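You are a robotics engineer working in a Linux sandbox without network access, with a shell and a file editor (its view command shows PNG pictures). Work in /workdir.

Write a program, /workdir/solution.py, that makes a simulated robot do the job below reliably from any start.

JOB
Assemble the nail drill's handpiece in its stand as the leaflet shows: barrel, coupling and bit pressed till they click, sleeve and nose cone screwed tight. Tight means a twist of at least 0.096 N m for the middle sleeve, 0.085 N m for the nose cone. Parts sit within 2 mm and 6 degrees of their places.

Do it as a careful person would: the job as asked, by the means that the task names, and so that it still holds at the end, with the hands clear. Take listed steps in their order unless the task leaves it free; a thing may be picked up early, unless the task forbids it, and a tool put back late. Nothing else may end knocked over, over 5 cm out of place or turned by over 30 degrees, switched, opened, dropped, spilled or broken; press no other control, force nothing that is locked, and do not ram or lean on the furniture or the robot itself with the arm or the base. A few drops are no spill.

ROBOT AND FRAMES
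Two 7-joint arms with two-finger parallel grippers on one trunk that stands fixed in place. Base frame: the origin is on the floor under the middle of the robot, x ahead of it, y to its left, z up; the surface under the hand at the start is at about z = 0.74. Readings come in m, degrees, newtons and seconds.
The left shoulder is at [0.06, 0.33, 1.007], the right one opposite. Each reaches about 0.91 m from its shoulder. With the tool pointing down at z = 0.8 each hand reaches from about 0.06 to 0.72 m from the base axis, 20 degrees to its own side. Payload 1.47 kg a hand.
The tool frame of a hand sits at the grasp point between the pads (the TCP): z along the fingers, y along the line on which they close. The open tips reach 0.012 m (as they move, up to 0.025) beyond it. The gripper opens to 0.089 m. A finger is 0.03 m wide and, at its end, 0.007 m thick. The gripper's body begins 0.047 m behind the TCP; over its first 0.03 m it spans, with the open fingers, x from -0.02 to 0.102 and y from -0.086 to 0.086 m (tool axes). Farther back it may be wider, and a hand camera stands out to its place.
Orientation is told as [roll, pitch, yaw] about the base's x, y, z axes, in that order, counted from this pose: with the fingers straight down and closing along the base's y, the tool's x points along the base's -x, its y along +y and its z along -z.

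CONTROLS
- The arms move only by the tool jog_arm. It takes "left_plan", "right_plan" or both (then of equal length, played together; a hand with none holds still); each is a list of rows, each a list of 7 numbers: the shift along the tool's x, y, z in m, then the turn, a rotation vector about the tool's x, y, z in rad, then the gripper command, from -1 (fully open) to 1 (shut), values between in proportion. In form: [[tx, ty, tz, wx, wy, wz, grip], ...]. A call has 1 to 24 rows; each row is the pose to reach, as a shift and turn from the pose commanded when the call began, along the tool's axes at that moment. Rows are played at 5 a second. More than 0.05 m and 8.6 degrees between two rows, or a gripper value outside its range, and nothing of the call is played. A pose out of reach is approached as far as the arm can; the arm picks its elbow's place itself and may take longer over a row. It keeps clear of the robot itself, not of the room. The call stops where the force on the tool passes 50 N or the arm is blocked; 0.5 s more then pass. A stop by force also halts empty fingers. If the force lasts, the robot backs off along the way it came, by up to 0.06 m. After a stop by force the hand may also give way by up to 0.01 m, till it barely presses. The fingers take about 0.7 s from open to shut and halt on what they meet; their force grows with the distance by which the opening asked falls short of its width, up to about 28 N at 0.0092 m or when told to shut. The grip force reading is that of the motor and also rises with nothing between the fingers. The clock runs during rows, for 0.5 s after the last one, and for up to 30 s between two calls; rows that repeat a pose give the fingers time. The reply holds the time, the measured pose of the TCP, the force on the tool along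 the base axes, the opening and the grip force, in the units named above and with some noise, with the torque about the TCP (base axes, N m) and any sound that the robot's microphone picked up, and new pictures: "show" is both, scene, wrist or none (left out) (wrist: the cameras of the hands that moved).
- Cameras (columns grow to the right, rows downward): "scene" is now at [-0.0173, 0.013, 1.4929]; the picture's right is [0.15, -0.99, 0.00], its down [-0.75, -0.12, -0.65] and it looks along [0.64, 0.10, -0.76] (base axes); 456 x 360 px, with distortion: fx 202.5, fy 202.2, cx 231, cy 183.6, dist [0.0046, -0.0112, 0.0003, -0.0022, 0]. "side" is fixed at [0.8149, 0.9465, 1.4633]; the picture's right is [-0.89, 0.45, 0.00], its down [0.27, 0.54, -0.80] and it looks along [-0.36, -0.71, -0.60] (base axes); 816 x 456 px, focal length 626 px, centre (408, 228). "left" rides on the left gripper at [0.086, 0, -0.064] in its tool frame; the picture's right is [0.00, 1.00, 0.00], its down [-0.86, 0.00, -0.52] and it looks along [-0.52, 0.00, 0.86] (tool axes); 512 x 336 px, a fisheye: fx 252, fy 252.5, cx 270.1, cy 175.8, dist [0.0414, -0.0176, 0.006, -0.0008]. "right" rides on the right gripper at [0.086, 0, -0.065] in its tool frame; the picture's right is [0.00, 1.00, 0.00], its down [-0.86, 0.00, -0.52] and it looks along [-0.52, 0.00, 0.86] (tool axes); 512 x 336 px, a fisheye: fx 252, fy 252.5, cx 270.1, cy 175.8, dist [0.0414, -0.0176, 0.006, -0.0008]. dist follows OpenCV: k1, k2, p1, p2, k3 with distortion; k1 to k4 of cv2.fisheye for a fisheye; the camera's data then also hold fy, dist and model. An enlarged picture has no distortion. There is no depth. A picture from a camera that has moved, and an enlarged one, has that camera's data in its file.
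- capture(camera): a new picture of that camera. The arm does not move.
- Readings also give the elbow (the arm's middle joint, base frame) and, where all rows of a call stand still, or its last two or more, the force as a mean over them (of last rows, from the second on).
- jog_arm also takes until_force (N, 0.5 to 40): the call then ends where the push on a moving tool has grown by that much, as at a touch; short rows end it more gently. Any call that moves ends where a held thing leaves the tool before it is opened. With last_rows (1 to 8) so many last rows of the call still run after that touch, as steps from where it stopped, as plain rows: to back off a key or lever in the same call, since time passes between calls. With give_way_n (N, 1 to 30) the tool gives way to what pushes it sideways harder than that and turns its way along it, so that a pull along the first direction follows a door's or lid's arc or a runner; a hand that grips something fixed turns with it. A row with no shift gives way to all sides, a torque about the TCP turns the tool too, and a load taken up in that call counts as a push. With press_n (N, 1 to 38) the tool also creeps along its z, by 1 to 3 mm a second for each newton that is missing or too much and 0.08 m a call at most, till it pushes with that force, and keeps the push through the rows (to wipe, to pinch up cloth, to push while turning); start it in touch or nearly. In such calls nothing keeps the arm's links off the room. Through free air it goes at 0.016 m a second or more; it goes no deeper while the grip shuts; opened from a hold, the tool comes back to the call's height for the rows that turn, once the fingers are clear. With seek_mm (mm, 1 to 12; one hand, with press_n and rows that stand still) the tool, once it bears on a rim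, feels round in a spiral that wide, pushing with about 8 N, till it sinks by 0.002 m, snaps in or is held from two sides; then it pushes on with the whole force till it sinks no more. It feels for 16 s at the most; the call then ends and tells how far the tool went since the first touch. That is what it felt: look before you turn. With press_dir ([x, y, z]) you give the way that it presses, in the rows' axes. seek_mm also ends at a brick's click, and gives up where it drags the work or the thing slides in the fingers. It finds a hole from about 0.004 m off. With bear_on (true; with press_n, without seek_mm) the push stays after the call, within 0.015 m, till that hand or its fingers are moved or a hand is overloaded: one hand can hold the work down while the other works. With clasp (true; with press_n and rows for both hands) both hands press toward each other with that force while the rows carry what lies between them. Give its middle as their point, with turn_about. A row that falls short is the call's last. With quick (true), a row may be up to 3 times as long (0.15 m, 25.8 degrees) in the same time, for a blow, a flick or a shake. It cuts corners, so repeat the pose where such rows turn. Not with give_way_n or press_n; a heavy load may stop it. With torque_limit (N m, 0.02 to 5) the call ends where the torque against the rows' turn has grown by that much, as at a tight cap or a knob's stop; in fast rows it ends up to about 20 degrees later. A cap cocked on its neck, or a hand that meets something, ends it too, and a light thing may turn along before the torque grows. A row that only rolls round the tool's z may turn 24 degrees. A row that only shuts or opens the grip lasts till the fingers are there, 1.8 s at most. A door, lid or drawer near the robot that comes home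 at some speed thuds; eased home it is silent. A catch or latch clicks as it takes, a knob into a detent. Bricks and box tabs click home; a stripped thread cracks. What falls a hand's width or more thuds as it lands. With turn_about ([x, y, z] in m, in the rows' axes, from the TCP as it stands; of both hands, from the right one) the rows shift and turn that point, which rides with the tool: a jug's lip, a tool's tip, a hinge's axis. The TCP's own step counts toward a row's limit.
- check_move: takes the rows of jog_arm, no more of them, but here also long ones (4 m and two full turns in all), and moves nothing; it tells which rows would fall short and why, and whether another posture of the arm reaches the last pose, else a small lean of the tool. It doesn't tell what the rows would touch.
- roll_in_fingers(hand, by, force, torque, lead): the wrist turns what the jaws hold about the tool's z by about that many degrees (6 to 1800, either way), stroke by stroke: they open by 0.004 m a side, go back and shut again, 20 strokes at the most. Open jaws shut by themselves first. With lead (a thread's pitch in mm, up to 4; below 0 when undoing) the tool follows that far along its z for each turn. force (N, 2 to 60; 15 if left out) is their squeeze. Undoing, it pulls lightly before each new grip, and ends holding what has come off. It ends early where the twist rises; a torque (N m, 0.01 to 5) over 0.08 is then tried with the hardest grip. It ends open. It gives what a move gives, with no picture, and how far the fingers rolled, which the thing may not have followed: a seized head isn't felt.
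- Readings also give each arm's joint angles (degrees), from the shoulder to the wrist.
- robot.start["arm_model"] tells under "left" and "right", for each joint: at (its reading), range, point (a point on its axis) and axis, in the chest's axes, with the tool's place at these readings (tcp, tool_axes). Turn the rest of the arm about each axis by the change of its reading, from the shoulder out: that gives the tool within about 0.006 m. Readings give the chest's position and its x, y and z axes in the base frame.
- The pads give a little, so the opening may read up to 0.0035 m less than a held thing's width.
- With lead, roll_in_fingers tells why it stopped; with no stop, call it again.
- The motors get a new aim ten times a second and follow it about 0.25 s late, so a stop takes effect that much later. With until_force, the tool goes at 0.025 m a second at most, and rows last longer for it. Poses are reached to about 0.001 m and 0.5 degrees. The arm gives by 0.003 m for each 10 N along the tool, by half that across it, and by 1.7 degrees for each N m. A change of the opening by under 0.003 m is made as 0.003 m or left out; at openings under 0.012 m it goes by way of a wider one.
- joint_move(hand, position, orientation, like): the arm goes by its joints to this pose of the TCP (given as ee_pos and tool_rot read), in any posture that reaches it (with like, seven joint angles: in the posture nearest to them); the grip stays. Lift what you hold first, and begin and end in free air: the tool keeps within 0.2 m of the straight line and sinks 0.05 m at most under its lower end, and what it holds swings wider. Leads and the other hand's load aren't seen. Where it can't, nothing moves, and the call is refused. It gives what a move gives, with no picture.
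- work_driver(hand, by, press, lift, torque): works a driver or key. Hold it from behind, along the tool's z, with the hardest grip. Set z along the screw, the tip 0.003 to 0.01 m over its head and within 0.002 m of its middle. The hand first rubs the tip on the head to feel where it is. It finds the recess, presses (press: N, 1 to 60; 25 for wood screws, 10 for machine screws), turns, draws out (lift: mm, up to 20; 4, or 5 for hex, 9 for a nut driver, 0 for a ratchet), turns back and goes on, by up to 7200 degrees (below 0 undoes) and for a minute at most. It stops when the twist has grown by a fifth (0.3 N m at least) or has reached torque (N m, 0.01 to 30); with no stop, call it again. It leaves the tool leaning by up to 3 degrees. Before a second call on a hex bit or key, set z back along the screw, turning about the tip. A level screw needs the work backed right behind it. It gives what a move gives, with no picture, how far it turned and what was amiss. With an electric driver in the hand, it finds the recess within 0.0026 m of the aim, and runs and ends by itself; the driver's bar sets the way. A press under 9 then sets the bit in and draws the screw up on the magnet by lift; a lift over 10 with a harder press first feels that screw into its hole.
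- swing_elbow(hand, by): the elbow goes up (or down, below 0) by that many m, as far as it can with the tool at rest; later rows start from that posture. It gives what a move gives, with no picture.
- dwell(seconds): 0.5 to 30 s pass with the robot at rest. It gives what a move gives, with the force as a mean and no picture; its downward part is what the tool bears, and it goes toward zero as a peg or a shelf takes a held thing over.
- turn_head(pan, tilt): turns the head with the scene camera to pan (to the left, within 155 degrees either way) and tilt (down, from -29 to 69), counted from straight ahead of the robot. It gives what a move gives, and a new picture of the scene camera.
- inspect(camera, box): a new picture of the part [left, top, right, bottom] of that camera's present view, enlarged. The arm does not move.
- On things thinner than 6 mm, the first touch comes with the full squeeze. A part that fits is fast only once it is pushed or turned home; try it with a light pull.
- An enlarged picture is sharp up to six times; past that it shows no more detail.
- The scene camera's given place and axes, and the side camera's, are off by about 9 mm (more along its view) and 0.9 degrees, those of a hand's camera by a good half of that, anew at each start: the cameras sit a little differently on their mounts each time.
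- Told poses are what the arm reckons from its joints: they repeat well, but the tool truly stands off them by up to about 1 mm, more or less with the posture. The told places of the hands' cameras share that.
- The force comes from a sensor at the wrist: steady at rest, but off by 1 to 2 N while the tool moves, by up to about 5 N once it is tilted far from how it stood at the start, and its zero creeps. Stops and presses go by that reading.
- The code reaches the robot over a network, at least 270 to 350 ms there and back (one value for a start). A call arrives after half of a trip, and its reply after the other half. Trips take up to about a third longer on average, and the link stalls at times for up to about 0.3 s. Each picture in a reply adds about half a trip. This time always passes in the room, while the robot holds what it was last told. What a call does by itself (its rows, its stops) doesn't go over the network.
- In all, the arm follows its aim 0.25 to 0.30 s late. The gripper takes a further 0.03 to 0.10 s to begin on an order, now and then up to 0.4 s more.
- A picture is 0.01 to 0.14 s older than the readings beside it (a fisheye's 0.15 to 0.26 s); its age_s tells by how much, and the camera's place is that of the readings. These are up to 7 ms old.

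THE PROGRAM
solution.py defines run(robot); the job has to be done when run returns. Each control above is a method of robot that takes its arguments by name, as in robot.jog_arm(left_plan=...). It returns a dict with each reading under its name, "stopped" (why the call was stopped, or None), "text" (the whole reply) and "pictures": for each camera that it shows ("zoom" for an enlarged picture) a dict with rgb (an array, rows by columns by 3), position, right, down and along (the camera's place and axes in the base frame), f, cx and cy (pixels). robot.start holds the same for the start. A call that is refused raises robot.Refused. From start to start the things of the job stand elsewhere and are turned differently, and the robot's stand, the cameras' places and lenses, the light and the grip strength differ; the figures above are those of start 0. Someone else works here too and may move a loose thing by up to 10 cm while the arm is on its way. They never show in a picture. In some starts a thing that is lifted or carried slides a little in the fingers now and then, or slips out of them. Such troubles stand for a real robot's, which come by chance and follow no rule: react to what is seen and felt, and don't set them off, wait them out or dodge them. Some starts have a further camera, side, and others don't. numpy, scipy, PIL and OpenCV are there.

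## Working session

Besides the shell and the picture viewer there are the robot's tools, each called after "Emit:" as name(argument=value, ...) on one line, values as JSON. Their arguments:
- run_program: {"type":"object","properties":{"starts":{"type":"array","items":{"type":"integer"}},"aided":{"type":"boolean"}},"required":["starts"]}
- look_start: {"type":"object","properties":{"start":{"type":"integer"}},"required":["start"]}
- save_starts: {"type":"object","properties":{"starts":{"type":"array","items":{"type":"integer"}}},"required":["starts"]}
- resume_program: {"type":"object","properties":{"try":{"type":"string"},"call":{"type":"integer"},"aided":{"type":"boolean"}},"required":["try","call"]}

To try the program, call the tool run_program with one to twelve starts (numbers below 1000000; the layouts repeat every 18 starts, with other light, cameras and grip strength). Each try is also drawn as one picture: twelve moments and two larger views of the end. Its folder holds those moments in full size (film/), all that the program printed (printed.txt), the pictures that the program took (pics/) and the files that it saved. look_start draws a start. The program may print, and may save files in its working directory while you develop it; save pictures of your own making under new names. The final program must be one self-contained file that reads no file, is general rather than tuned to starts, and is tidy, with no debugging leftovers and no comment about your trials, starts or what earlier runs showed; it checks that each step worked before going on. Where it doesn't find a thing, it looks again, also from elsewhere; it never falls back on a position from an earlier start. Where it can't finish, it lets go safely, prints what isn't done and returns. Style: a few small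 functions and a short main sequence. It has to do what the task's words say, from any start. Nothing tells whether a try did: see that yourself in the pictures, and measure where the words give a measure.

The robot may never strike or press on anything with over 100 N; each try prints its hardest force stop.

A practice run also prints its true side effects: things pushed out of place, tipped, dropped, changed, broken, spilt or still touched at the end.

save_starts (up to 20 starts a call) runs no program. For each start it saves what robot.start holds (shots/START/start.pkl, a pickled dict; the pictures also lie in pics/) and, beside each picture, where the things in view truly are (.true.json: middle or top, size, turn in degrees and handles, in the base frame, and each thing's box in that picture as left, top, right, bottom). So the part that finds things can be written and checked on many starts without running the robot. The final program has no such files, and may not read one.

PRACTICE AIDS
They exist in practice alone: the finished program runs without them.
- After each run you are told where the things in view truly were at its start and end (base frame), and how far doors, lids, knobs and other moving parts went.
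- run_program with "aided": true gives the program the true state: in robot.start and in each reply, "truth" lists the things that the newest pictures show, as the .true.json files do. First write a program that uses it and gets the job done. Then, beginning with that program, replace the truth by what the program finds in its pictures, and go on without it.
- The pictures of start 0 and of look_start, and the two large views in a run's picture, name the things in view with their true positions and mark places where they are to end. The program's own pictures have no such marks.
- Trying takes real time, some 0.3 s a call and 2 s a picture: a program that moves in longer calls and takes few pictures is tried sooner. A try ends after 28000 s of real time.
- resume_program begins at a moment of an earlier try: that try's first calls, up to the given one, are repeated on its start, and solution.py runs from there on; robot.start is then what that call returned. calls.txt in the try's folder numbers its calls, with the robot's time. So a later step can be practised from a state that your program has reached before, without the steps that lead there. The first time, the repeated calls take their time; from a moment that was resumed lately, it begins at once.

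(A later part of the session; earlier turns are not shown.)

```bash
cd /workdir; cat dev/10_geom.py dev/20_arm.py
```

```text
import contextlib
import itertools
import operator
import re

import cv2
import numpy as np
from scipy.ndimage import binary_fill_holes
from scipy.optimize import least_squares
from scipy.spatial.distance import cdist
from scipy.spatial.transform import Rotation

MM = 0.001
UP = np.array([0.0, 0.0, 1.0])
TOOL_DOWN = np.diag([-1.0, 1.0, -1.0])
RANDOM = np.random.default_rng(0)
norm, first, last = np.linalg.norm, operator.itemgetter(0), operator.itemgetter(-1)


class Trouble(Exception):
    """A step did not work out."""


class Refusal(Trouble):
    """The robot did not carry a call out."""


# ---------------------------------------------------------------- geometry

def unit(v):
    return np.asarray(v, float) / norm(v, axis=-1, keepdims=True)


def heading(azimuth, elevation=0.0):
    a, e = np.radians(azimuth), np.radians(elevation)
    return np.array([np.cos(a) * np.cos(e), np.sin(a) * np.cos(e), np.sin(e)])


def azimuth_of(v):
    return np.degrees(np.arctan2(v[1], v[0]))


def angle(a, b):
    return np.degrees(np.arccos(np.clip(unit(a) @ unit(b), -1, 1)))


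def pose(place=(0, 0, 0), axes=np.eye(3)):
    matrix = np.eye(4)
    matrix[:3, :3], matrix[:3, 3] = axes, place
    return matrix


def turn(axis, degrees):
    return pose(axes=Rotation.from_rotvec(np.radians(degrees) * unit(axis)).as_matrix())


def twist(six):
    """The pose for a shift and a rotation vector."""
    return pose(six[:3], Rotation.from_rotvec(six[3:6]).as_matrix())


def along(place, axis, toward=(0.8, 0.6, 0.01)):
    """The pose at a place whose z is the axis and whose x points as nearly as it can toward a direction."""
    y = unit(np.cross(axis, toward))
    return pose(place, np.column_stack([np.cross(y, unit(axis)), y, unit(axis)]))


def inverse(matrix):
    return np.linalg.inv(matrix)


def apply(matrix, points):
    """Points moved by one pose or by each of several."""
    points = np.asarray(points, float)
    shift = matrix[..., :3, 3]
    return points @ np.swapaxes(matrix[..., :3, :3], -1, -2) + (shift[..., None, :] if points.ndim > 1 else shift)


def grid(*ranges):
    return np.array(list(itertools.product(*ranges)), float)


def rings(section, count):
    """Points all round the z axis for each (radius, height)."""
    turns = np.linspace(0, 2 * np.pi, count, endpoint=False)
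    return np.array([(r * np.cos(a), r * np.sin(a), z) for r, z in section for a in turns])


def rim(half, margin=0.0, count=12):
    """Points all round a rectangle."""
    corners = np.array([(-1, -1, 0), (1, -1, 0), (1, 1, 0), (-1, 1, 0)]) * (half + margin)
    return np.concatenate([np.linspace(a, b, count, endpoint=False) for a, b in zip(corners, np.roll(corners, -1, 0))])

# ---------------------------------------------------------------- solids and clearance

class Solid:
    """A box (three half sizes) or a cylinder (radius, half length) that the hands keep off."""

    def __init__(self, where, *half):
        self.where, self.into, self.half = where, inverse(where), half

    def distance(self, points):
        x, y, z = np.moveaxis(apply(self.into, points), -1, 0)
        spans = (np.hypot(x, y), abs(z)) if len(self.half) == 2 else (abs(x), abs(y), abs(z))
        return np.max([span - half for span, half in zip(spans, self.half)], 0)

    def corners(self, margin):
        half = np.add(self.half, margin)
        return apply(self.where, grid(*np.outer(half, [-1, 1])) if len(half) == 3 else rings([half, half * [1, -1]], 16))


def clearance(solids, points, radii):
    """For each set of balls, its least distance from the solids."""
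    least = np.full(len(points), 1.0)
    for solid in solids:
        least = np.minimum(least, (solid.distance(points) - radii).min(1))
    return least


def fingertip(opening):
    """How far the tips reach beyond the TCP: the fingers swing on 55 mm links."""
    return np.sqrt(0.055 ** 2 - (opening / 2 - 0.0089) ** 2) - 0.030


def finger_balls(opening):
    """Balls (x, y, z, radius) in the tool frame that fill the two fingers."""
    rim = [(x, 3.5) for x in (-11.3, -5.5, 0, 5.5, 11.3)] + [(x, z) for x in (-11.5, 0, 11.5) for z in (9, 15, 22, 30)]
    balls = [(x, 3.5, back, 3.5) for x, back in rim] + [(x, 9, back, 4) for x in (-4, 4) for back in (13, 20, 28)]
    balls += [(0, 13, 44, 13), (0, 29, 56, 12), (0, 38, 68, 12)]
    return np.array([(x * MM, side * (opening / 2 + y * MM), fingertip(opening) - back * MM, r * MM)
                     for x, y, back, r in balls for side in (-1, 1)])


HAND_BALLS = MM * np.array(
    [(0, y, -72, 28) for y in (-28, 0, 28)] + [(0, y, -108, 37) for y in (-17, 17)]
    + [(0, 0, z, 46) for z in (-150, -195, -240)] + [(88, 0, -70, 27), (55, 0, -92, 17)])


def hand_solids(tool, opening):
    """What a hand hides from a camera, and the room that it takes."""
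    tip = fingertip(opening)
    solids = [Solid(tool @ pose([0, 0, -0.16]), 0.035, 0.048, 0.113), Solid(tool @ pose([0.088, 0, -0.088]), 0.018, 0.018, 0.018)]
    for side in (-1, 1):
        for out, back, half in ((3.5, 19, (15, 3.5, 19)), (9.5, 27, (8, 3.5, 19)), (20, 57, (13, 20, 18))):
            solids.append(Solid(tool @ pose([0, side * (opening / 2 + out * MM), tip - back * MM]), *np.multiply(half, MM)))
    return solids


# ---------------------------------------------------------------- arms

class Chain:
    """The kinematics of one arm, for many postures at once."""

    EASY = np.radians([0, 20, 0, 95, 0, 60, 0])
    STRAIN = np.array([0.3, 0.3, 0.6, 0.6, 0.3, 0.2, 0.12])

    def __init__(self, model, chest):
        self.zero, self.limits = np.radians(model["at"]), np.radians(model["range"])
        self.points, self.axes = apply(chest, model["point"]), unit(model["axis"]) @ chest[:3, :3].T
        self.tool = chest @ pose(model["tcp"], Rotation.from_matrix(np.transpose(model["tool_axes"])).as_matrix())

    def forward(self, joints):
        """The tool's poses, and a point on each joint's axis with its direction."""
        link, points, axes = np.tile(np.eye(4), (len(joints), 1, 1)), [], []
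        for point, axis, turned in zip(self.points, self.axes, (joints - self.zero).T):
            points.append(apply(link, point))
            axes.append(link[:, :3, :3] @ axis)
            step = np.tile(np.eye(4), (len(joints), 1, 1))
            step[:, :3, :3] = Rotation.from_rotvec(turned[:, None] * axis).as_matrix()
            step[:, :3, 3] = point - step[:, :3, :3] @ point
            link = link @ step
        return link @ self.tool, np.stack(points, 1), np.stack(axes, 1)

    def solve(self, goals, joints, steps=25):
        """Postures near the given ones that reach the goals, and whether they do."""
        low, high = self.limits[:, 0] + 0.17, self.limits[:, 1] - 0.17
        for step in range(steps):
            tool, points, axes = self.forward(joints)
            spin = Rotation.from_matrix(goals[:, :3, :3] @ tool[:, :3, :3].transpose(0, 2, 1)).as_rotvec()
            error = np.hstack([goals[:, :3, 3] - tool[:, :3, 3], 0.3 * spin])
            rates = np.concatenate([np.cross(axes, tool[:, None, :3, 3] - points), 0.3 * axes], 2)
            if step == 0:
                joints = joints + np.outer((spin * axes[:, 6]).sum(1), np.eye(7)[6])
                continue
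            change = (rates @ np.linalg.solve(rates.transpose(0, 2, 1) @ rates + 3e-4 * np.eye(6), error[..., None]))[..., 0]
            joints = joints + change / np.maximum(1, 2.5 * abs(change).max(1, keepdims=True))
            joints[:, 6] = (joints[:, 6] + np.pi) % (2 * np.pi) - np.pi
            joints[:, :6] = np.clip(joints[:, :6], low[:6], high[:6])
        return joints, (norm(error, axis=1) < 0.5 * MM) & (abs(joints[:, 6]) < high[6])

    def balls(self, joints):
        """Middles and radii of balls that fill the wrist and the forearm."""
        tool, points, axes = self.forward(joints)
        wrist, elbow = points[:, 5], points[:, 3]
        forearm = axes[:, 4] * ((elbow - wrist) * axes[:, 4]).sum(1, keepdims=True)
        middles = [wrist + share * forearm for share in (0, 0.2, 0.4, 0.6, 0.8)] + [(wrist + points[:, 6]) / 2, elbow]
        return np.stack(middles, 1), np.array([0.068, 0.068, 0.06, 0.055, 0.055, 0.055, 0.075])

    def postures(self, goals, solids):
        """The easiest posture for each goal and its strain, which is infinite where there is none."""
        reach = goals[:, :3, 3] - 0.25 * goals[:, :3, 2] - self.points[0]
        seeds = np.radians([[0, 20, 0, 95, 0, 60, 0], [-25, 25, 25, 95, 90, 50, 0], [25, 25, -25, 95, -90, 50, 0],
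                            [25, 25, -25, 95, 90, 50, 0], [-25, 25, 25, 95, -90, 50, 0]])
        joints = np.tile(seeds, (len(goals), 1))
        joints[:, 0] += np.repeat(np.arctan2(reach[:, 1], reach[:, 0]) * self.axes[0, 2], len(seeds))
        joints, reached = self.solve(np.repeat(goals, len(seeds), 0), joints)
        middles, radii = self.balls(joints)
        droop = np.maximum(0, 1.05 - middles[:, -1, 2])
        strain = (joints - self.EASY) ** 2 @ self.STRAIN + 8 * np.maximum(0, 0.75 - joints[:, 3]) + 30 * droop
        strain[~reached | (clearance(solids, middles, radii) < 0.02) | (droop > 0.1)] = np.inf
        best = np.arange(len(goals)) * len(seeds) + strain.reshape(len(goals), -1).argmin(1)
        return joints[best], strain[best]


class Rig:
    """The robot with its latest readings."""

    def __init__(self, robot):
        self.robot, self.readings, self.clicks = robot, dict(robot.start), 0
        self.left, self.right = Arm(self, "left", 1), Arm(self, "right", -1)
        self.left.other, self.right.other = self.right, self.left
        self.arms = [self.left, self.right]

    def call(self, control, **arguments):
        try:
            reply = getattr(self.robot, control)(**arguments)
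        except self.robot.Refused as refusal:
            raise Refusal(f"{control} was refused: {refusal}") from refusal
        self.readings.update(reply)
        self.clicks += bool(re.search("heard.*(snap|click)", reply["text"]))
        if any(arm.held is not None and arm.opening < 1.2 * MM for arm in self.arms):
            raise Trouble("a part slipped out of the fingers")
        return reply


class Arm:
    OPEN = 0.0888
    CAMERA = pose([0.086, 0, -0.0645], np.transpose([[0, 1, 0], [-0.8565, 0, -0.5161], [-0.5161, 0, 0.8565]]))

    def __init__(self, rig, name, side):
        start = rig.readings
        self.rig, self.name, self.side, self.other = rig, name, side, None
        self.chain = Chain(start["arm_model"][name], pose(start["chest position"], np.transpose(start["chest axes"])))
        self.lens = start["pictures"][name]
        self.mount_error, self.white = np.eye(4), np.ones(3)
        self.asked, self.rest = self.OPEN, pose([0.33, side * 0.42, 1.0], TOOL_DOWN)
        self.held, self.load, self.source = None, np.zeros((0, 4)), None

    def reading(self, key):
        return np.array(self.rig.readings[f"{self.name}_{key}"], float)

    @property
    def tool(self):
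        axes = Rotation.from_euler("xyz", self.reading("tool_rot"), degrees=True).as_matrix() @ TOOL_DOWN
        return pose(self.reading("ee_pos"), axes)

    @property
    def joints(self):
        return np.radians(self.reading("joint angles"))

    @property
    def opening(self):
        return float(self.reading("width"))

    def solids(self):
        middles, radii = self.chain.balls(self.joints[None])
        return hand_solids(self.tool, self.opening) + [Solid(pose(m), r, r) for m, r in zip(middles[0], radii)]

    def room(self, tools, solids):
        """How far the hand, with what it holds, stays from the solids at each of the tool poses."""
        balls = np.vstack([finger_balls(self.opening), HAND_BALLS, self.load])
        return clearance(solids, apply(tools, balls[:, :3]), balls[:, 3])

    def jog(self, *goals, opening=None, pace=0.035, hold=0, **options):
        """Moves the tool in straight lines through the goals; hold repeats the last one."""
        self.asked = self.asked if opening is None else opening
        grip = float(np.clip(1 - 2 * self.asked / self.OPEN, -1, 1))
        path = [self.tool]
        for goal in goals or path[:1]:
            way = inverse(path[-1]) @ goal
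            whole = np.r_[way[:3, 3], Rotation.from_matrix(way[:3, :3]).as_rotvec()]
            count = int(max(1, np.ceil(norm(whole[:3]) / pace), np.ceil(norm(whole[3:]) / 0.12)))
            path += [path[-1] @ twist(whole * step / count) for step in range(1, count + 1)]
        path += path[-1:] * hold
        for done in range(1, len(path), 24):
            ways = inverse(self.tool) @ np.array(path[done:done + 24])
            rows = np.column_stack([ways[:, :3, 3], Rotation.from_matrix(ways[:, :3, :3]).as_rotvec(), [grip] * len(ways)])
            reply = self.rig.call("jog_arm", **{f"{self.name}_plan": rows.tolist()}, **options)
            if reply["stopped"]:
                break
        return reply

    def shifted(self, shift):
        return pose(shift) @ self.tool

    def swing(self, joints):
        """Goes to a posture along the straight line between the joint angles, in shorter steps where one is refused."""
        stride, steps = 0.9, np.inf
        while steps > 1:
            steps = max(1, np.ceil((abs(joints - self.joints) * [1, 1, 1, 1, 0.7, 0.7, 0.2]).max() / stride))
            before, posture = self.joints, self.joints + (joints - self.joints) / steps
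            tool = self.chain.forward(posture[None])[0][0]
            orientation = Rotation.from_matrix(tool[:3, :3] @ TOOL_DOWN).as_euler("xyz", degrees=True)
            try:
                self.rig.call("joint_move", hand=self.name, position=tool[:3, 3].tolist(),
                              orientation=orientation.tolist(), like=np.degrees(posture).tolist())
            except Refusal:
                stride, steps = stride / 2, np.inf
                if stride > 0.1:
                    continue
            if steps > 1 and norm(joints - self.joints) > norm(joints - before) - 0.02:
                raise Trouble(f"the {self.name} arm does not get on")

    def travel(self, goal, joints, solids):
        """Goes to a pose in free air, lifting and drawing back as far as the way needs; tells whether there was a way."""
        ends = np.array([self.tool, goal])
        for up, back in ((0, 0), (0.04, 0), (0.09, 0.02), (0.04, 0.05), (0.15, 0.06), (0.09, 0.1), (0.22, 0.1), (0.15, 0.17), (0.26, 0.25)):
            raised = ends.copy()
            raised[:, 2, 3] = np.maximum(ends[:, 2, 3], ends[:, 2, 3].min() + up)
            raised[:, 0, 3] -= np.clip(ends[:, 0, 3] - 0.4, 0, back)
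            postures, reached = self.chain.solve(raised, np.array([self.joints, joints]))
            path = np.linspace(*postures, 30)
            rises = np.concatenate([np.linspace(end, top, 8) for end, top in zip(ends, raised)])
            if (reached.all() and self.room(self.chain.forward(path)[0], solids).min() > 0.02
                    and clearance(solids, *self.chain.balls(path)).min() > 0.015
                    and self.room(rises, solids).min() > min(0.008, self.room(ends, solids).min() - MM)):
                break
        else:
            return False
        if norm(raised[0] - ends[0]) > MM:
            self.jog(raised[0])
        self.swing(postures[1])
        if norm(raised[1] - ends[1]) > MM:
            self.jog(goal)
        return True

    def reach(self, goals, solids, costs=0.0, room=0.025):
        """Goes to the easiest of several poses, by way of the resting place if need be, and tells which one it was."""
        goals, solids = np.array(goals), solids + self.other.solids()
        joints, strain = self.chain.postures(goals, solids)
        strain = strain + costs + 0.1 * abs(joints - self.joints).max(1)
        strain[self.room(goals, solids) < room] = np.inf
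        easiest = np.argsort(strain)[:min(8, np.isfinite(strain).sum())]
        for detour in (False, True) if len(easiest) else ():
            if detour:
                self.travel(self.rest, self.chain.postures(self.rest[None], solids)[0][0], solids)
            for best in easiest:
                if self.travel(goals[best], joints[best], solids):
                    return best
        raise Trouble(f"the {self.name} hand cannot get there")

    def looks(self, target, direction, distance, rolls=range(0, 360, 45)):
        """Tool poses from which the camera, standing off in a direction, sees the target clear of the fingers."""
        camera = along(target + distance * direction, -direction, -UP) @ turn(UP, -90)
        return [camera @ turn(UP, roll) @ turn([1, 0, 0], -8) @ inverse(self.CAMERA) for roll in rolls]

    def sees(self, target):
        """Whether the camera looks at a point from nearby and from the side."""
        camera = self.tool @ self.CAMERA
        sight = target - camera[:3, 3]
        return norm(sight) < 0.26 and angle(sight, camera[:3, 2]) < 25 and abs(unit(sight)[2]) < 0.45

    def picture(self, target, size):
        """An enlarged picture, some size across, of a point."""
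        x, y, z = apply(inverse(self.tool @ self.mount_error @ self.CAMERA), target)
        off = np.arctan2(np.hypot(x, y), z)
        off *= 1 + np.polyval([*self.lens["dist"][::-1], 0], off ** 2)
        middle = [self.lens["cx"], self.lens["cy"]] + self.lens["f"] * off * unit([x, y])
        half = np.clip(self.lens["f"] * np.arctan(size / 2 / norm([x, y, z])), 43, 165)
        middle = np.clip(middle, half, np.subtract(self.lens["rgb"].shape[1::-1], half))
        box = np.r_[middle - half, middle + half].round().astype(int).tolist()
        shot = self.rig.call("inspect", camera=self.name, box=box)["pictures"]["zoom"]
        return View(shot, self.tool @ self.mount_error @ inverse(self.tool), self.white)
```

```bash
cd /workdir; cat dev/30_vision.py dev/40_parts.py
```

```text
# ---------------------------------------------------------------- pictures

class View:
    """An undistorted picture, the pose of the camera that took it, and the colour in which that sees white.
    Edges in the ignored pixels are no evidence of anything."""

    def __init__(self, shot, correction=np.eye(4), white=1.0):
        axes = Rotation.from_matrix(np.column_stack([shot["right"], shot["down"], shot["along"]])).as_matrix()
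        self.camera = correction @ pose(shot["position"], axes)
        self.rgb, self.white = np.asarray(shot["rgb"], np.float32), white
        self.focal, self.centre = shot["f"], np.array([shot["cx"], shot["cy"]]) - 0.5
        self.ignored, self.blurred = np.zeros(self.rgb.shape[:2], bool), {}

    @property
    def eye(self):
        return self.camera[:3, 3]

    def pixels(self, points):
        local = apply(inverse(self.camera), points)
        return self.centre + self.focal * local[..., :2] / np.maximum(local[..., 2:], 1e-6)

    def ground(self, height):
        """For each pixel, where its ray meets a level plane."""
        rows, columns = np.indices(self.rgb.shape[:2])
        rays = np.dstack([columns - self.centre[0], rows - self.centre[1], np.full(rows.shape, self.focal)])
        rays = rays @ self.camera[:3, :3].T
        return self.eye + rays * (height - self.eye[2]) / np.minimum(rays[..., 2:], -1e-3)

    def colours(self, points):
        return sample(self.rgb, self.pixels(points)[None])[0]

    def cover(self, solids, margin):
        """The pixels that solids take up, with a margin round them."""
        mask = np.zeros(self.rgb.shape[:2], np.uint8)
        for solid in solids:
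            corners = solid.corners(margin)
            corners = corners[(corners - self.eye) @ self.camera[:3, 2] > 0.02]
            if len(corners):
                cv2.fillConvexPoly(mask, cv2.convexHull(self.pixels(corners).round().astype(np.int32)), 1)
        return mask > 0

    def edges(self, level):
        """The vectors of the crisp edges, not those of shadows, cut to lengths of about 1 and blurred by 2 ** level pixels."""
        if not self.blurred:
            vectors = edge_vectors(self.rgb)
            power = norm(vectors, axis=2) + 1e-6
            crisp = 1.45 * np.maximum(0, power - cv2.GaussianBlur(power, (0, 0), 3)) / (power + 0.3 + 3 * np.median(power))
            self.blurred[0] = vectors * (crisp * ~self.ignored / power)[..., None]
        if level not in self.blurred:
            self.blurred[level] = cv2.GaussianBlur(self.blurred[0], (0, 0), 0.6 * 2 ** level) * 2 ** (level - 1)
        return self.blurred[level]


def edge_vectors(rgb):
    """Each pixel's edge as a vector at twice its normal's angle, so that dark to light counts like light to dark."""
    image = cv2.GaussianBlur(np.sqrt(rgb + 6), (0, 0), 0.9)
    dx, dy = cv2.Sobel(image, -1, 1, 0), cv2.Sobel(image, -1, 0, 1)
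    return np.dstack([(dx * dx - dy * dy).sum(2), (2 * dx * dy).sum(2)])


def sample(image, pixels):
    """The image's values at a table of pixels; zero outside."""
    return cv2.remap(image, np.clip(pixels, -9, 9000).astype(np.float32), None, cv2.INTER_LINEAR)


class Shape:
    """A body of revolution about z: its section as a closed row of (radius, height) in mm."""

    def __init__(self, *section):
        self.section = np.array(section, float) * MM
        self.radius, self.length = self.section.max(0)
        self.inside = np.zeros((int(self.length * 1e4) + 3, int(self.radius * 1e4) + 3), np.uint8)
        cv2.fillPoly(self.inside, [np.round(self.section * 1e4 + [0, 1]).astype(np.int32)], 255)
        self.inside = cv2.erode(self.inside, np.ones((3, 3)))

    def middle(self, where):
        return apply(where, [0, 0, self.length / 2])

    def visible(self, points, where, eye, blinds):
        """Which of its own points neither the body nor the blinds hide from an eye."""
        sight = points[:, None] + unit(apply(inverse(where), eye) - points)[:, None] * np.geomspace(0.3 * MM, 0.1, 30)[:, None]
        hidden = sample(self.inside, np.dstack([norm(sight[..., :2], axis=2) * 1e4, sight[..., 2] * 1e4 + 1])).any(1)
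        return ~hidden & (clearance(blinds, apply(where, sight[:, 10:]), 0) > 0)

    def outline(self, where, eye, blinds=(), count=300):
        """Points on the rims and flanks that an eye sees, and the directions of these lines."""
        local = apply(inverse(where), eye)
        facing, starts, ends = np.arctan2(local[1], local[0]), self.section, np.roll(self.section, -1, 0)
        spacing = (np.pi * starts[:, 0].sum() + 2 * self.length) / count
        marks = []
        for (r0, z0), (r1, z1) in zip(starts, ends):
            marks += [(r0, z0, a, 0, 0, 1) for a in np.linspace(0, 2 * np.pi, int(2 * np.pi * r0 / spacing), endpoint=False)]
            limb = (r0 + (r1 - r0) * (local[2] - z0) / (z1 - z0)) / np.hypot(*local[:2]) if z1 > z0 else 2
            if abs(limb) < 1:
                marks += [(r0 + t * (r1 - r0), z0 + t * (z1 - z0), facing + side * np.arccos(limb), r1 - r0, z1 - z0, 0)
                          for t in np.arange(0.25 * spacing, z1 - z0, 0.5 * spacing) / (z1 - z0) for side in (-1, 1)]
        r, z, a, outward, upward, around = np.array(marks).T
        points = np.column_stack([r * np.cos(a), r * np.sin(a), z])
        lines = np.column_stack([outward * np.cos(a) - around * np.sin(a), outward * np.sin(a) + around * np.cos(a), upward])
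        seen = self.visible(points, where, eye, blinds)
        return apply(where, points[seen]), unit(lines[seen]) @ where[:3, :3].T


class Match:
    """How well lines in space lie on the edges of a view, for many small motions of them. Points that crowd count less."""

    def __init__(self, view, points, lines, middle):
        within = ((view.pixels(points) > 0) & (view.pixels(points) < view.ignored.shape[::-1])).all(1)
        points, lines = points[within], lines[within]
        self.view, self.at = view, view.pixels(points)
        weights = 1 / np.maximum(0, 1 - cdist(self.at, self.at) / 6).sum(1)
        self.count = weights @ (1 - 0.5 * view.ignored[tuple(self.at.T[::-1].astype(int))])
        dx, dy = unit(view.pixels(points + 1e-4 * lines) - self.at + 1e-9).T
        self.normals = (weights * [dy * dy - dx * dx, -2 * dx * dy]).T.astype(np.float32)
        motions = [np.broadcast_to(e, points.shape) for e in np.eye(3)] + [np.cross(e, points - middle) for e in np.eye(3)]
        self.rates = np.array([(view.pixels(points + 1e-5 * m) - self.at).ravel() / 1e-5 for m in motions])

    def sums(self, motions, vagueness=np.zeros((1, 6))):
        """The summed fit for each motion, on edges blurred to suit motions as large as the vague ones."""
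        if not self.count:
            return np.zeros(len(motions))
        level = int(np.clip(np.log2(1e-3 + 0.35 * np.sqrt(np.mean((vagueness @ self.rates) ** 2))) + 0.5, 0, 4))
        pixels = self.at + (motions @ self.rates).reshape(len(motions), -1, 2)
        return sample(self.view.edges(level), pixels).reshape(len(motions), -1) @ self.normals.ravel()


def align(outline, where, middle, views, spread, apparent=np.inf, rounds=12, tries=400):
    """Moves a pose, by about the rows of spread (shift and turn about the middle) but in the pictures by no more than
    about the apparent distance, till its outline lies on their edges. Gives it with the share of the outline found."""
    spread = np.array(spread, float)
    found, scatter = np.zeros(len(spread)), None
    for _ in range(3):
        base, moved = found, pose(middle) @ twist(found @ spread) @ pose(-middle) @ where
        matches = [Match(view, *outline(moved, view.eye), middle + found @ spread[:, :3]) for view in views]
        count = max(20, sum(match.count for match in matches))
        if scatter is None:
            effects = np.hstack([spread @ m.rates * norm(middle - m.view.eye) / m.view.focal / apparent for m in matches])
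            scatter = inverse(np.eye(len(spread)) + effects @ effects.T / count)
        for _ in range(rounds // 3):
            guesses = RANDOM.multivariate_normal(found, scatter, tries)
            scores = sum(match.sums((guesses - base) @ spread, (guesses[:30] - found) @ spread) for match in matches) / count
            elite = guesses[np.argsort(0.002 * (guesses ** 2).sum(1) - scores)[:tries // 16]]
            scatter = 0.8 * np.cov(elite.T) + 0.2 * np.outer(*[elite.mean(0) - found] * 2) + 0.06 * scatter
            found = elite.mean(0)
    score = sum(match.sums((found - base)[None] @ spread)[0] for match in matches) / count
    return pose(middle) @ twist(found @ spread) @ pose(-middle) @ where, float(score)


def fit(shape, where, views, shift, tilt=0.0, rise=None, blinds=(), **effort):
    """Aligns a shape that may be off by a shift (a rise, if that differs) and a tilt in degrees."""
    spread = [[shift, 0, 0, 0, 0, 0], [0, shift, 0, 0, 0, 0], [0, 0, shift if rise is None else rise, 0, 0, 0]]
    spread += [[0, 0, 0, *np.radians(tilt) * axis] for axis in where[:3, :2].T if tilt]
    return align(lambda at, eye: shape.outline(at, eye, blinds), where, shape.middle(where), views, spread, **effort)


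def fit_lines(loops, where, views, shift, yaw):
    """Aligns closed rows of points that may be off by a level shift and by a turn in degrees about the upright."""
    points = np.concatenate([(loop + np.roll(loop, -1, 0)) / 2 for loop in loops])
    lines = np.concatenate([unit(loop - np.roll(loop, -1, 0)) for loop in loops])
    spread = np.diag([shift, shift, 0, 0, 0, np.radians(yaw)])[[0, 1, 5]]
    return align(lambda at, _: (apply(at, points), lines @ at[:3, :3].T), where, where[:3, 3], views, spread, rounds=18)

# ---------------------------------------------------------------- the kit

class Part(Shape):
    """A part of the handpiece, in mm: grip is the stretch that the pads may take, and mark a colour with the stretch
    of the section that shows it. Its foot is in its host once it is lower than entry, and home at seat, both counted
    from the stand's foot; the fingers may leave it the slack above that. A snug part has to be pushed, tight is the
    twist that a thread needs, and clear is the least share of the outline that pictures show."""

    def __init__(self, name, section, grip=(0, 0), mark=None, host=None, entry=0, seat=0, slack=0,
                 snug=False, clicks=False, tight=0, clear=0.27):
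        super().__init__(*section)
        self.name, self.mark, self.host, self.clear = name, mark, host, clear
        self.snug, self.clicks, self.tight = snug or clicks, clicks, tight
        self.grip, self.entry, self.seat, self.slack = np.multiply(grip, MM), entry * MM, seat * MM, slack * MM
        self.bands = []
        for (r0, z0), (r1, z1) in zip(self.section, self.section[1:]):
            if z1 > z0 and self.bands and abs(max(r0, r1) - self.bands[-1][0]) < 0.9 * MM:
                self.bands[-1] = (max(r0, r1, self.bands[-1][0]), self.bands[-1][1], z1)
            elif z1 > z0:
                self.bands.append((max(r0, r1), z0, z1))
        self.width = 2 * max((r for r, z0, z1 in self.bands if z0 < self.grip[1] and z1 > self.grip[0]), default=0)

    def solids(self, where):
        return [Solid(where @ pose([0, 0, (z0 + z1) / 2]), r, (z1 - z0) / 2) for r, z0, z1 in self.bands]

    def likeness(self, where, views, blinds):
        """From 0.4 to 1: whether the views show the part's colour where it belongs."""
        colour, *ends = self.mark
        points, hits = rings(MM * np.linspace(*ends, 5), 24), []
        for view in views:
            seen = self.visible(points, where, view.eye, blinds)
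            rgb = view.colours(apply(where, points))[seen] + 5
            hits += list(COLOURS[colour](*(rgb / view.white).T / np.median(view.rgb[::8, ::8, 1])))
        return 0.4 + 0.6 * min(1.0, (sum(hits) + 2) / (0.5 * len(hits) + 3))


COLOURS = {"red": lambda r, g, b: (r > 1.3 * g) & (b > 0.8 * g), "blue": lambda r, g, b: b > 1.6 * r,
           "yellow": lambda r, g, b: (g > 1.85 * b) & (r > 0.9 * g) & ((r < 1.27 * g) | (g > 3.2 * b)),
           "brass": lambda r, g, b: (g > 1.6 * b) & (r > 1.13 * g), "black": lambda r, g, b: r + g + b < 1.3,
           "bare": lambda r, g, b: (r < 1.3 * g) & (b < 1.5 * r) & (r + g + b > 1.0)}

STAND = Part("stand", [(0, 0), (55, 0), (55, 12), (52, 15), (26, 15), (21, 18.2), (21, 39), (21, 42), (20, 43), (14.9, 43),
                       (13.4, 41.5), (13.4, 39), (13.4, 15), (0, 15)])
BARREL = Part("barrel", [(0, 0), (11.5, 0), (13, 1.5), (13, 8), (13, 32), (13, 34), (13, 36), (13, 38), (13, 40), (13, 42),
                         (13, 44), (13, 46), (13, 52), (11.6, 52), (11.6, 59), (11, 60), (10.4, 60), (9.8, 59.3), (9.8, 12), (0, 12)],
              grip=(2, 52), mark=("red", (13, 10), (13, 50)), host=STAND, entry=37, seat=15, slack=3, clicks=True)
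MOTOR = Part("motor", [(0, 0), (9, 0), (9.5, 0.6), (9.5, 6.4), (9.5, 17.7), (9.5, 43.8), (9.5, 59.1), (8.6, 60), (1.5, 60),
                       (1.5, 68.2), (0.8, 69), (0, 69)],
             grip=(1, 59), mark=("blue", (9.5, 19), (9.5, 42)), host=BARREL, entry=55, seat=27, slack=2)
COUPLING = Part("coupling", [(3, 0), (5.5, 0), (6, 0.5), (6, 17.5), (5.5, 18), (4.4, 18), (3.4, 17), (3.4, 9), (2, 9), (2, 1.1)],
                grip=(0.5, 17.5), mark=("yellow", (6, 2), (6, 16)), host=MOTOR, entry=93, seat=87, slack=2, clicks=True)
SLEEVE = Part("middle sleeve", [(12.2, 0), (13.5, 0), (13.5, 38), (12.5, 40), (9.8, 40), (9.8, 58.4), (9.8, 65.1), (9, 66),
                                (7.4, 66), (7.4, 63), (5, 63), (5, 40), (11.8, 30)],
              grip=(1, 38), mark=("red", (13.5, 2), (13.5, 36)), host=BARREL, entry=73.2, seat=67, slack=4, tight=0.096)
BEARING = Part("bearing", [(3.8, 0), (6.5, 0), (7, 0.4), (7, 7.4), (6.5, 8), (6, 8), (4.4, 8), (3.8, 8), (3.3, 7.4), (3.3, 0.4)],
               grip=(0.4, 7.4), mark=("red", (4.8, 8), (5.6, 8)), host=SLEEVE, entry=131.7, seat=130, slack=1, snug=True)
SPINDLE = Part("spindle", [(0, 0), (2.2, 0), (3, 0.8), (3, 38), (5.5, 38), (5.5, 54.8), (4.5, 56), (2.5, 56), (1.5, 55),
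                           (1.5, 42), (0, 42)],
               grip=(38, 55), mark=("brass", (5.5, 40), (5.5, 54)), host=SLEEVE, entry=104, seat=100)
RING = Part("lock ring", [(10.8, 0), (12, 0), (12.5, 0.6), (12.5, 17.4), (12, 18), (10.8, 18), (10.2, 17.4), (10.2, 0.6)],
            grip=(0.6, 17.4), mark=("black", (12.5, 2), (12.5, 16)), host=SLEEVE, entry=118, seat=107, slack=2)
CONE = Part("nose cone", [(10.8, 0), (11.9, 0), (12.5, 0.6), (12.5, 14), (7.7, 28.5), (7.2, 29), (5.9, 29), (5.9, 20),
                          (10.1, 8.5), (10.1, 0.6)],
            grip=(0.6, 14), mark=("bare", (12.2, 15), (8, 27.5)), host=SLEEVE, entry=131.2, seat=125, slack=4, tight=0.085, clear=0.19)
BIT = Part("bit", [(0, 0), (0.7, 0), (1.2, 0.6), (1.2, 21), (1.65, 21), (1.65, 23.7), (2.2, 24.2), (3.2, 25.2), (3.2, 38.4),
                   (2.4, 40), (0, 40)],
           grip=(25, 38.5), mark=("brass", (3.2, 26), (3.2, 38)), host=CONE, entry=151, seat=142, clicks=True, clear=0.19)
LEAFLET_ORDER = [BARREL, MOTOR, COUPLING, SLEEVE, BEARING, SPINDLE, RING, CONE, BIT]
PITCH = 1.0  # of both threads, in mm
SLACK_COUPLING = 90.6 * MM  # the height that the coupling passes freely only if its wide bore is on the shaft
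TOLERANCE = 1.6 * MM  # by which a part that is home may seem off its seat

# The lesson board's half sizes, and its holders as x, y from its middle, radius and height in mm.
BOARD = np.array([0.1, 0.28, 0.0045])
BOARD_TINT = np.array([0.93, 1.0, 1.12])
HOLDERS = {MOTOR: (50, 235, 14.2, 12), COUPLING: (50, 165, 1.4, 7), SLEEVE: (50, 100, 18.2, 7), BARREL: (-35, 165, 17.5, 8),
           BEARING: (50, -100, 4.7, 7), SPINDLE: (50, -165, 7.7, 22), RING: (50, -235, 8.5, 5.5), CONE: (-35, -130, 8.5, 5.5),
           BIT: (-35, -200, 5.7, 13)}
STAND_FOOT = 3 * MM
BOARD_LINES = [rim(BOARD, 0, 50), rim(BOARD, -5 * MM, 50)] + [
    MM * (rings([(radius, height)], int(3 * radius)) + [x, y, 0]) for x, y, radius, height in HOLDERS.values()]
# The leaflet's half sizes, and how it leans back from the middle of its lower edge.
LEAFLET = np.array([0.15, 0.21, 0])
LEAFLET_LEAN = turn([0, 1, 0], -62) @ pose([LEAFLET[0], 0, 0])
LEAFLET_LINES = [apply(LEAFLET_LEAN, rim(LEAFLET, 0, 100))]


class Bench:
    """What has been seen on the table. The board's pose is that of its top, the leaflet's that of its lower edge.
    Loose parts have a pose, fitted ones a height over the stand's foot, and lost ones the place where they last were.
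    Shunned are the tool poses from which the part now wanted could not be taken."""

    def __init__(self):
        self.table, self.stand, self.board, self.leaflet = 0.74, None, None, None
        self.clutter, self.loose, self.fitted, self.lost, self.shunned = [], {}, {STAND: 0.0}, {}, []

    def layer(self, height):
        return Solid(pose([0.8, 0, self.table + height - 0.1]), 0.6, 1.0, 0.1)

    def surfaces(self):
        """What a part can lie on: the table, the board and the stand's base."""
        return [self.layer(0), Solid(self.board @ pose([0, 0, -BOARD[2]]), *BOARD), STAND.solids(self.stand)[0]]

    def holder(self, part):
        return apply(self.board, MM * np.r_[HOLDERS[part][:2], 0])

    def holders(self):
        return [Solid(pose(self.holder(part) + height * MM / 2 * UP), radius * MM, height * MM / 2)
                for part, (_, _, radius, height) in HOLDERS.items()]

    def on_axis(self, height):
        return self.stand[:3, 3] + height * UP

    def stack(self, without=None):
        """The stand's neck and what is fitted."""
        return [solid for part, height in self.fitted.items() if part is not without
                for solid in part.solids(pose(self.on_axis(height)))[part is STAND:]]

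    def things(self, without=None):
        loose = [solid for part, where in self.loose.items() if part is not without for solid in part.solids(where)]
        leaflet = Solid(self.leaflet @ LEAFLET_LEAN @ pose([0, 0, -0.03]), *LEAFLET[:2], 0.03)
        return [leaflet] + self.holders() + self.clutter + self.stack(without) + loose

    def solids(self, without=None):
        return [self.layer(0.15)] if self.board is None else self.surfaces() + self.things(without)

    def floor(self, place):
        """The point of the surfaces that is under a place."""
        tops = [solid.where[2, 3] + solid.half[-1] for solid in self.surfaces() if solid.distance(np.r_[place[:2], solid.where[2, 3]]) < 0]
        return np.r_[place[:2], max(tops, default=self.table)]

    def top(self):
        return max(height + part.length for part, height in self.fitted.items())

    def lose(self, part, place):
        self.loose.pop(part, None)
        self.fitted.pop(part, None)
        self.lost[part] = self.floor(place) + 0.015 * UP
```

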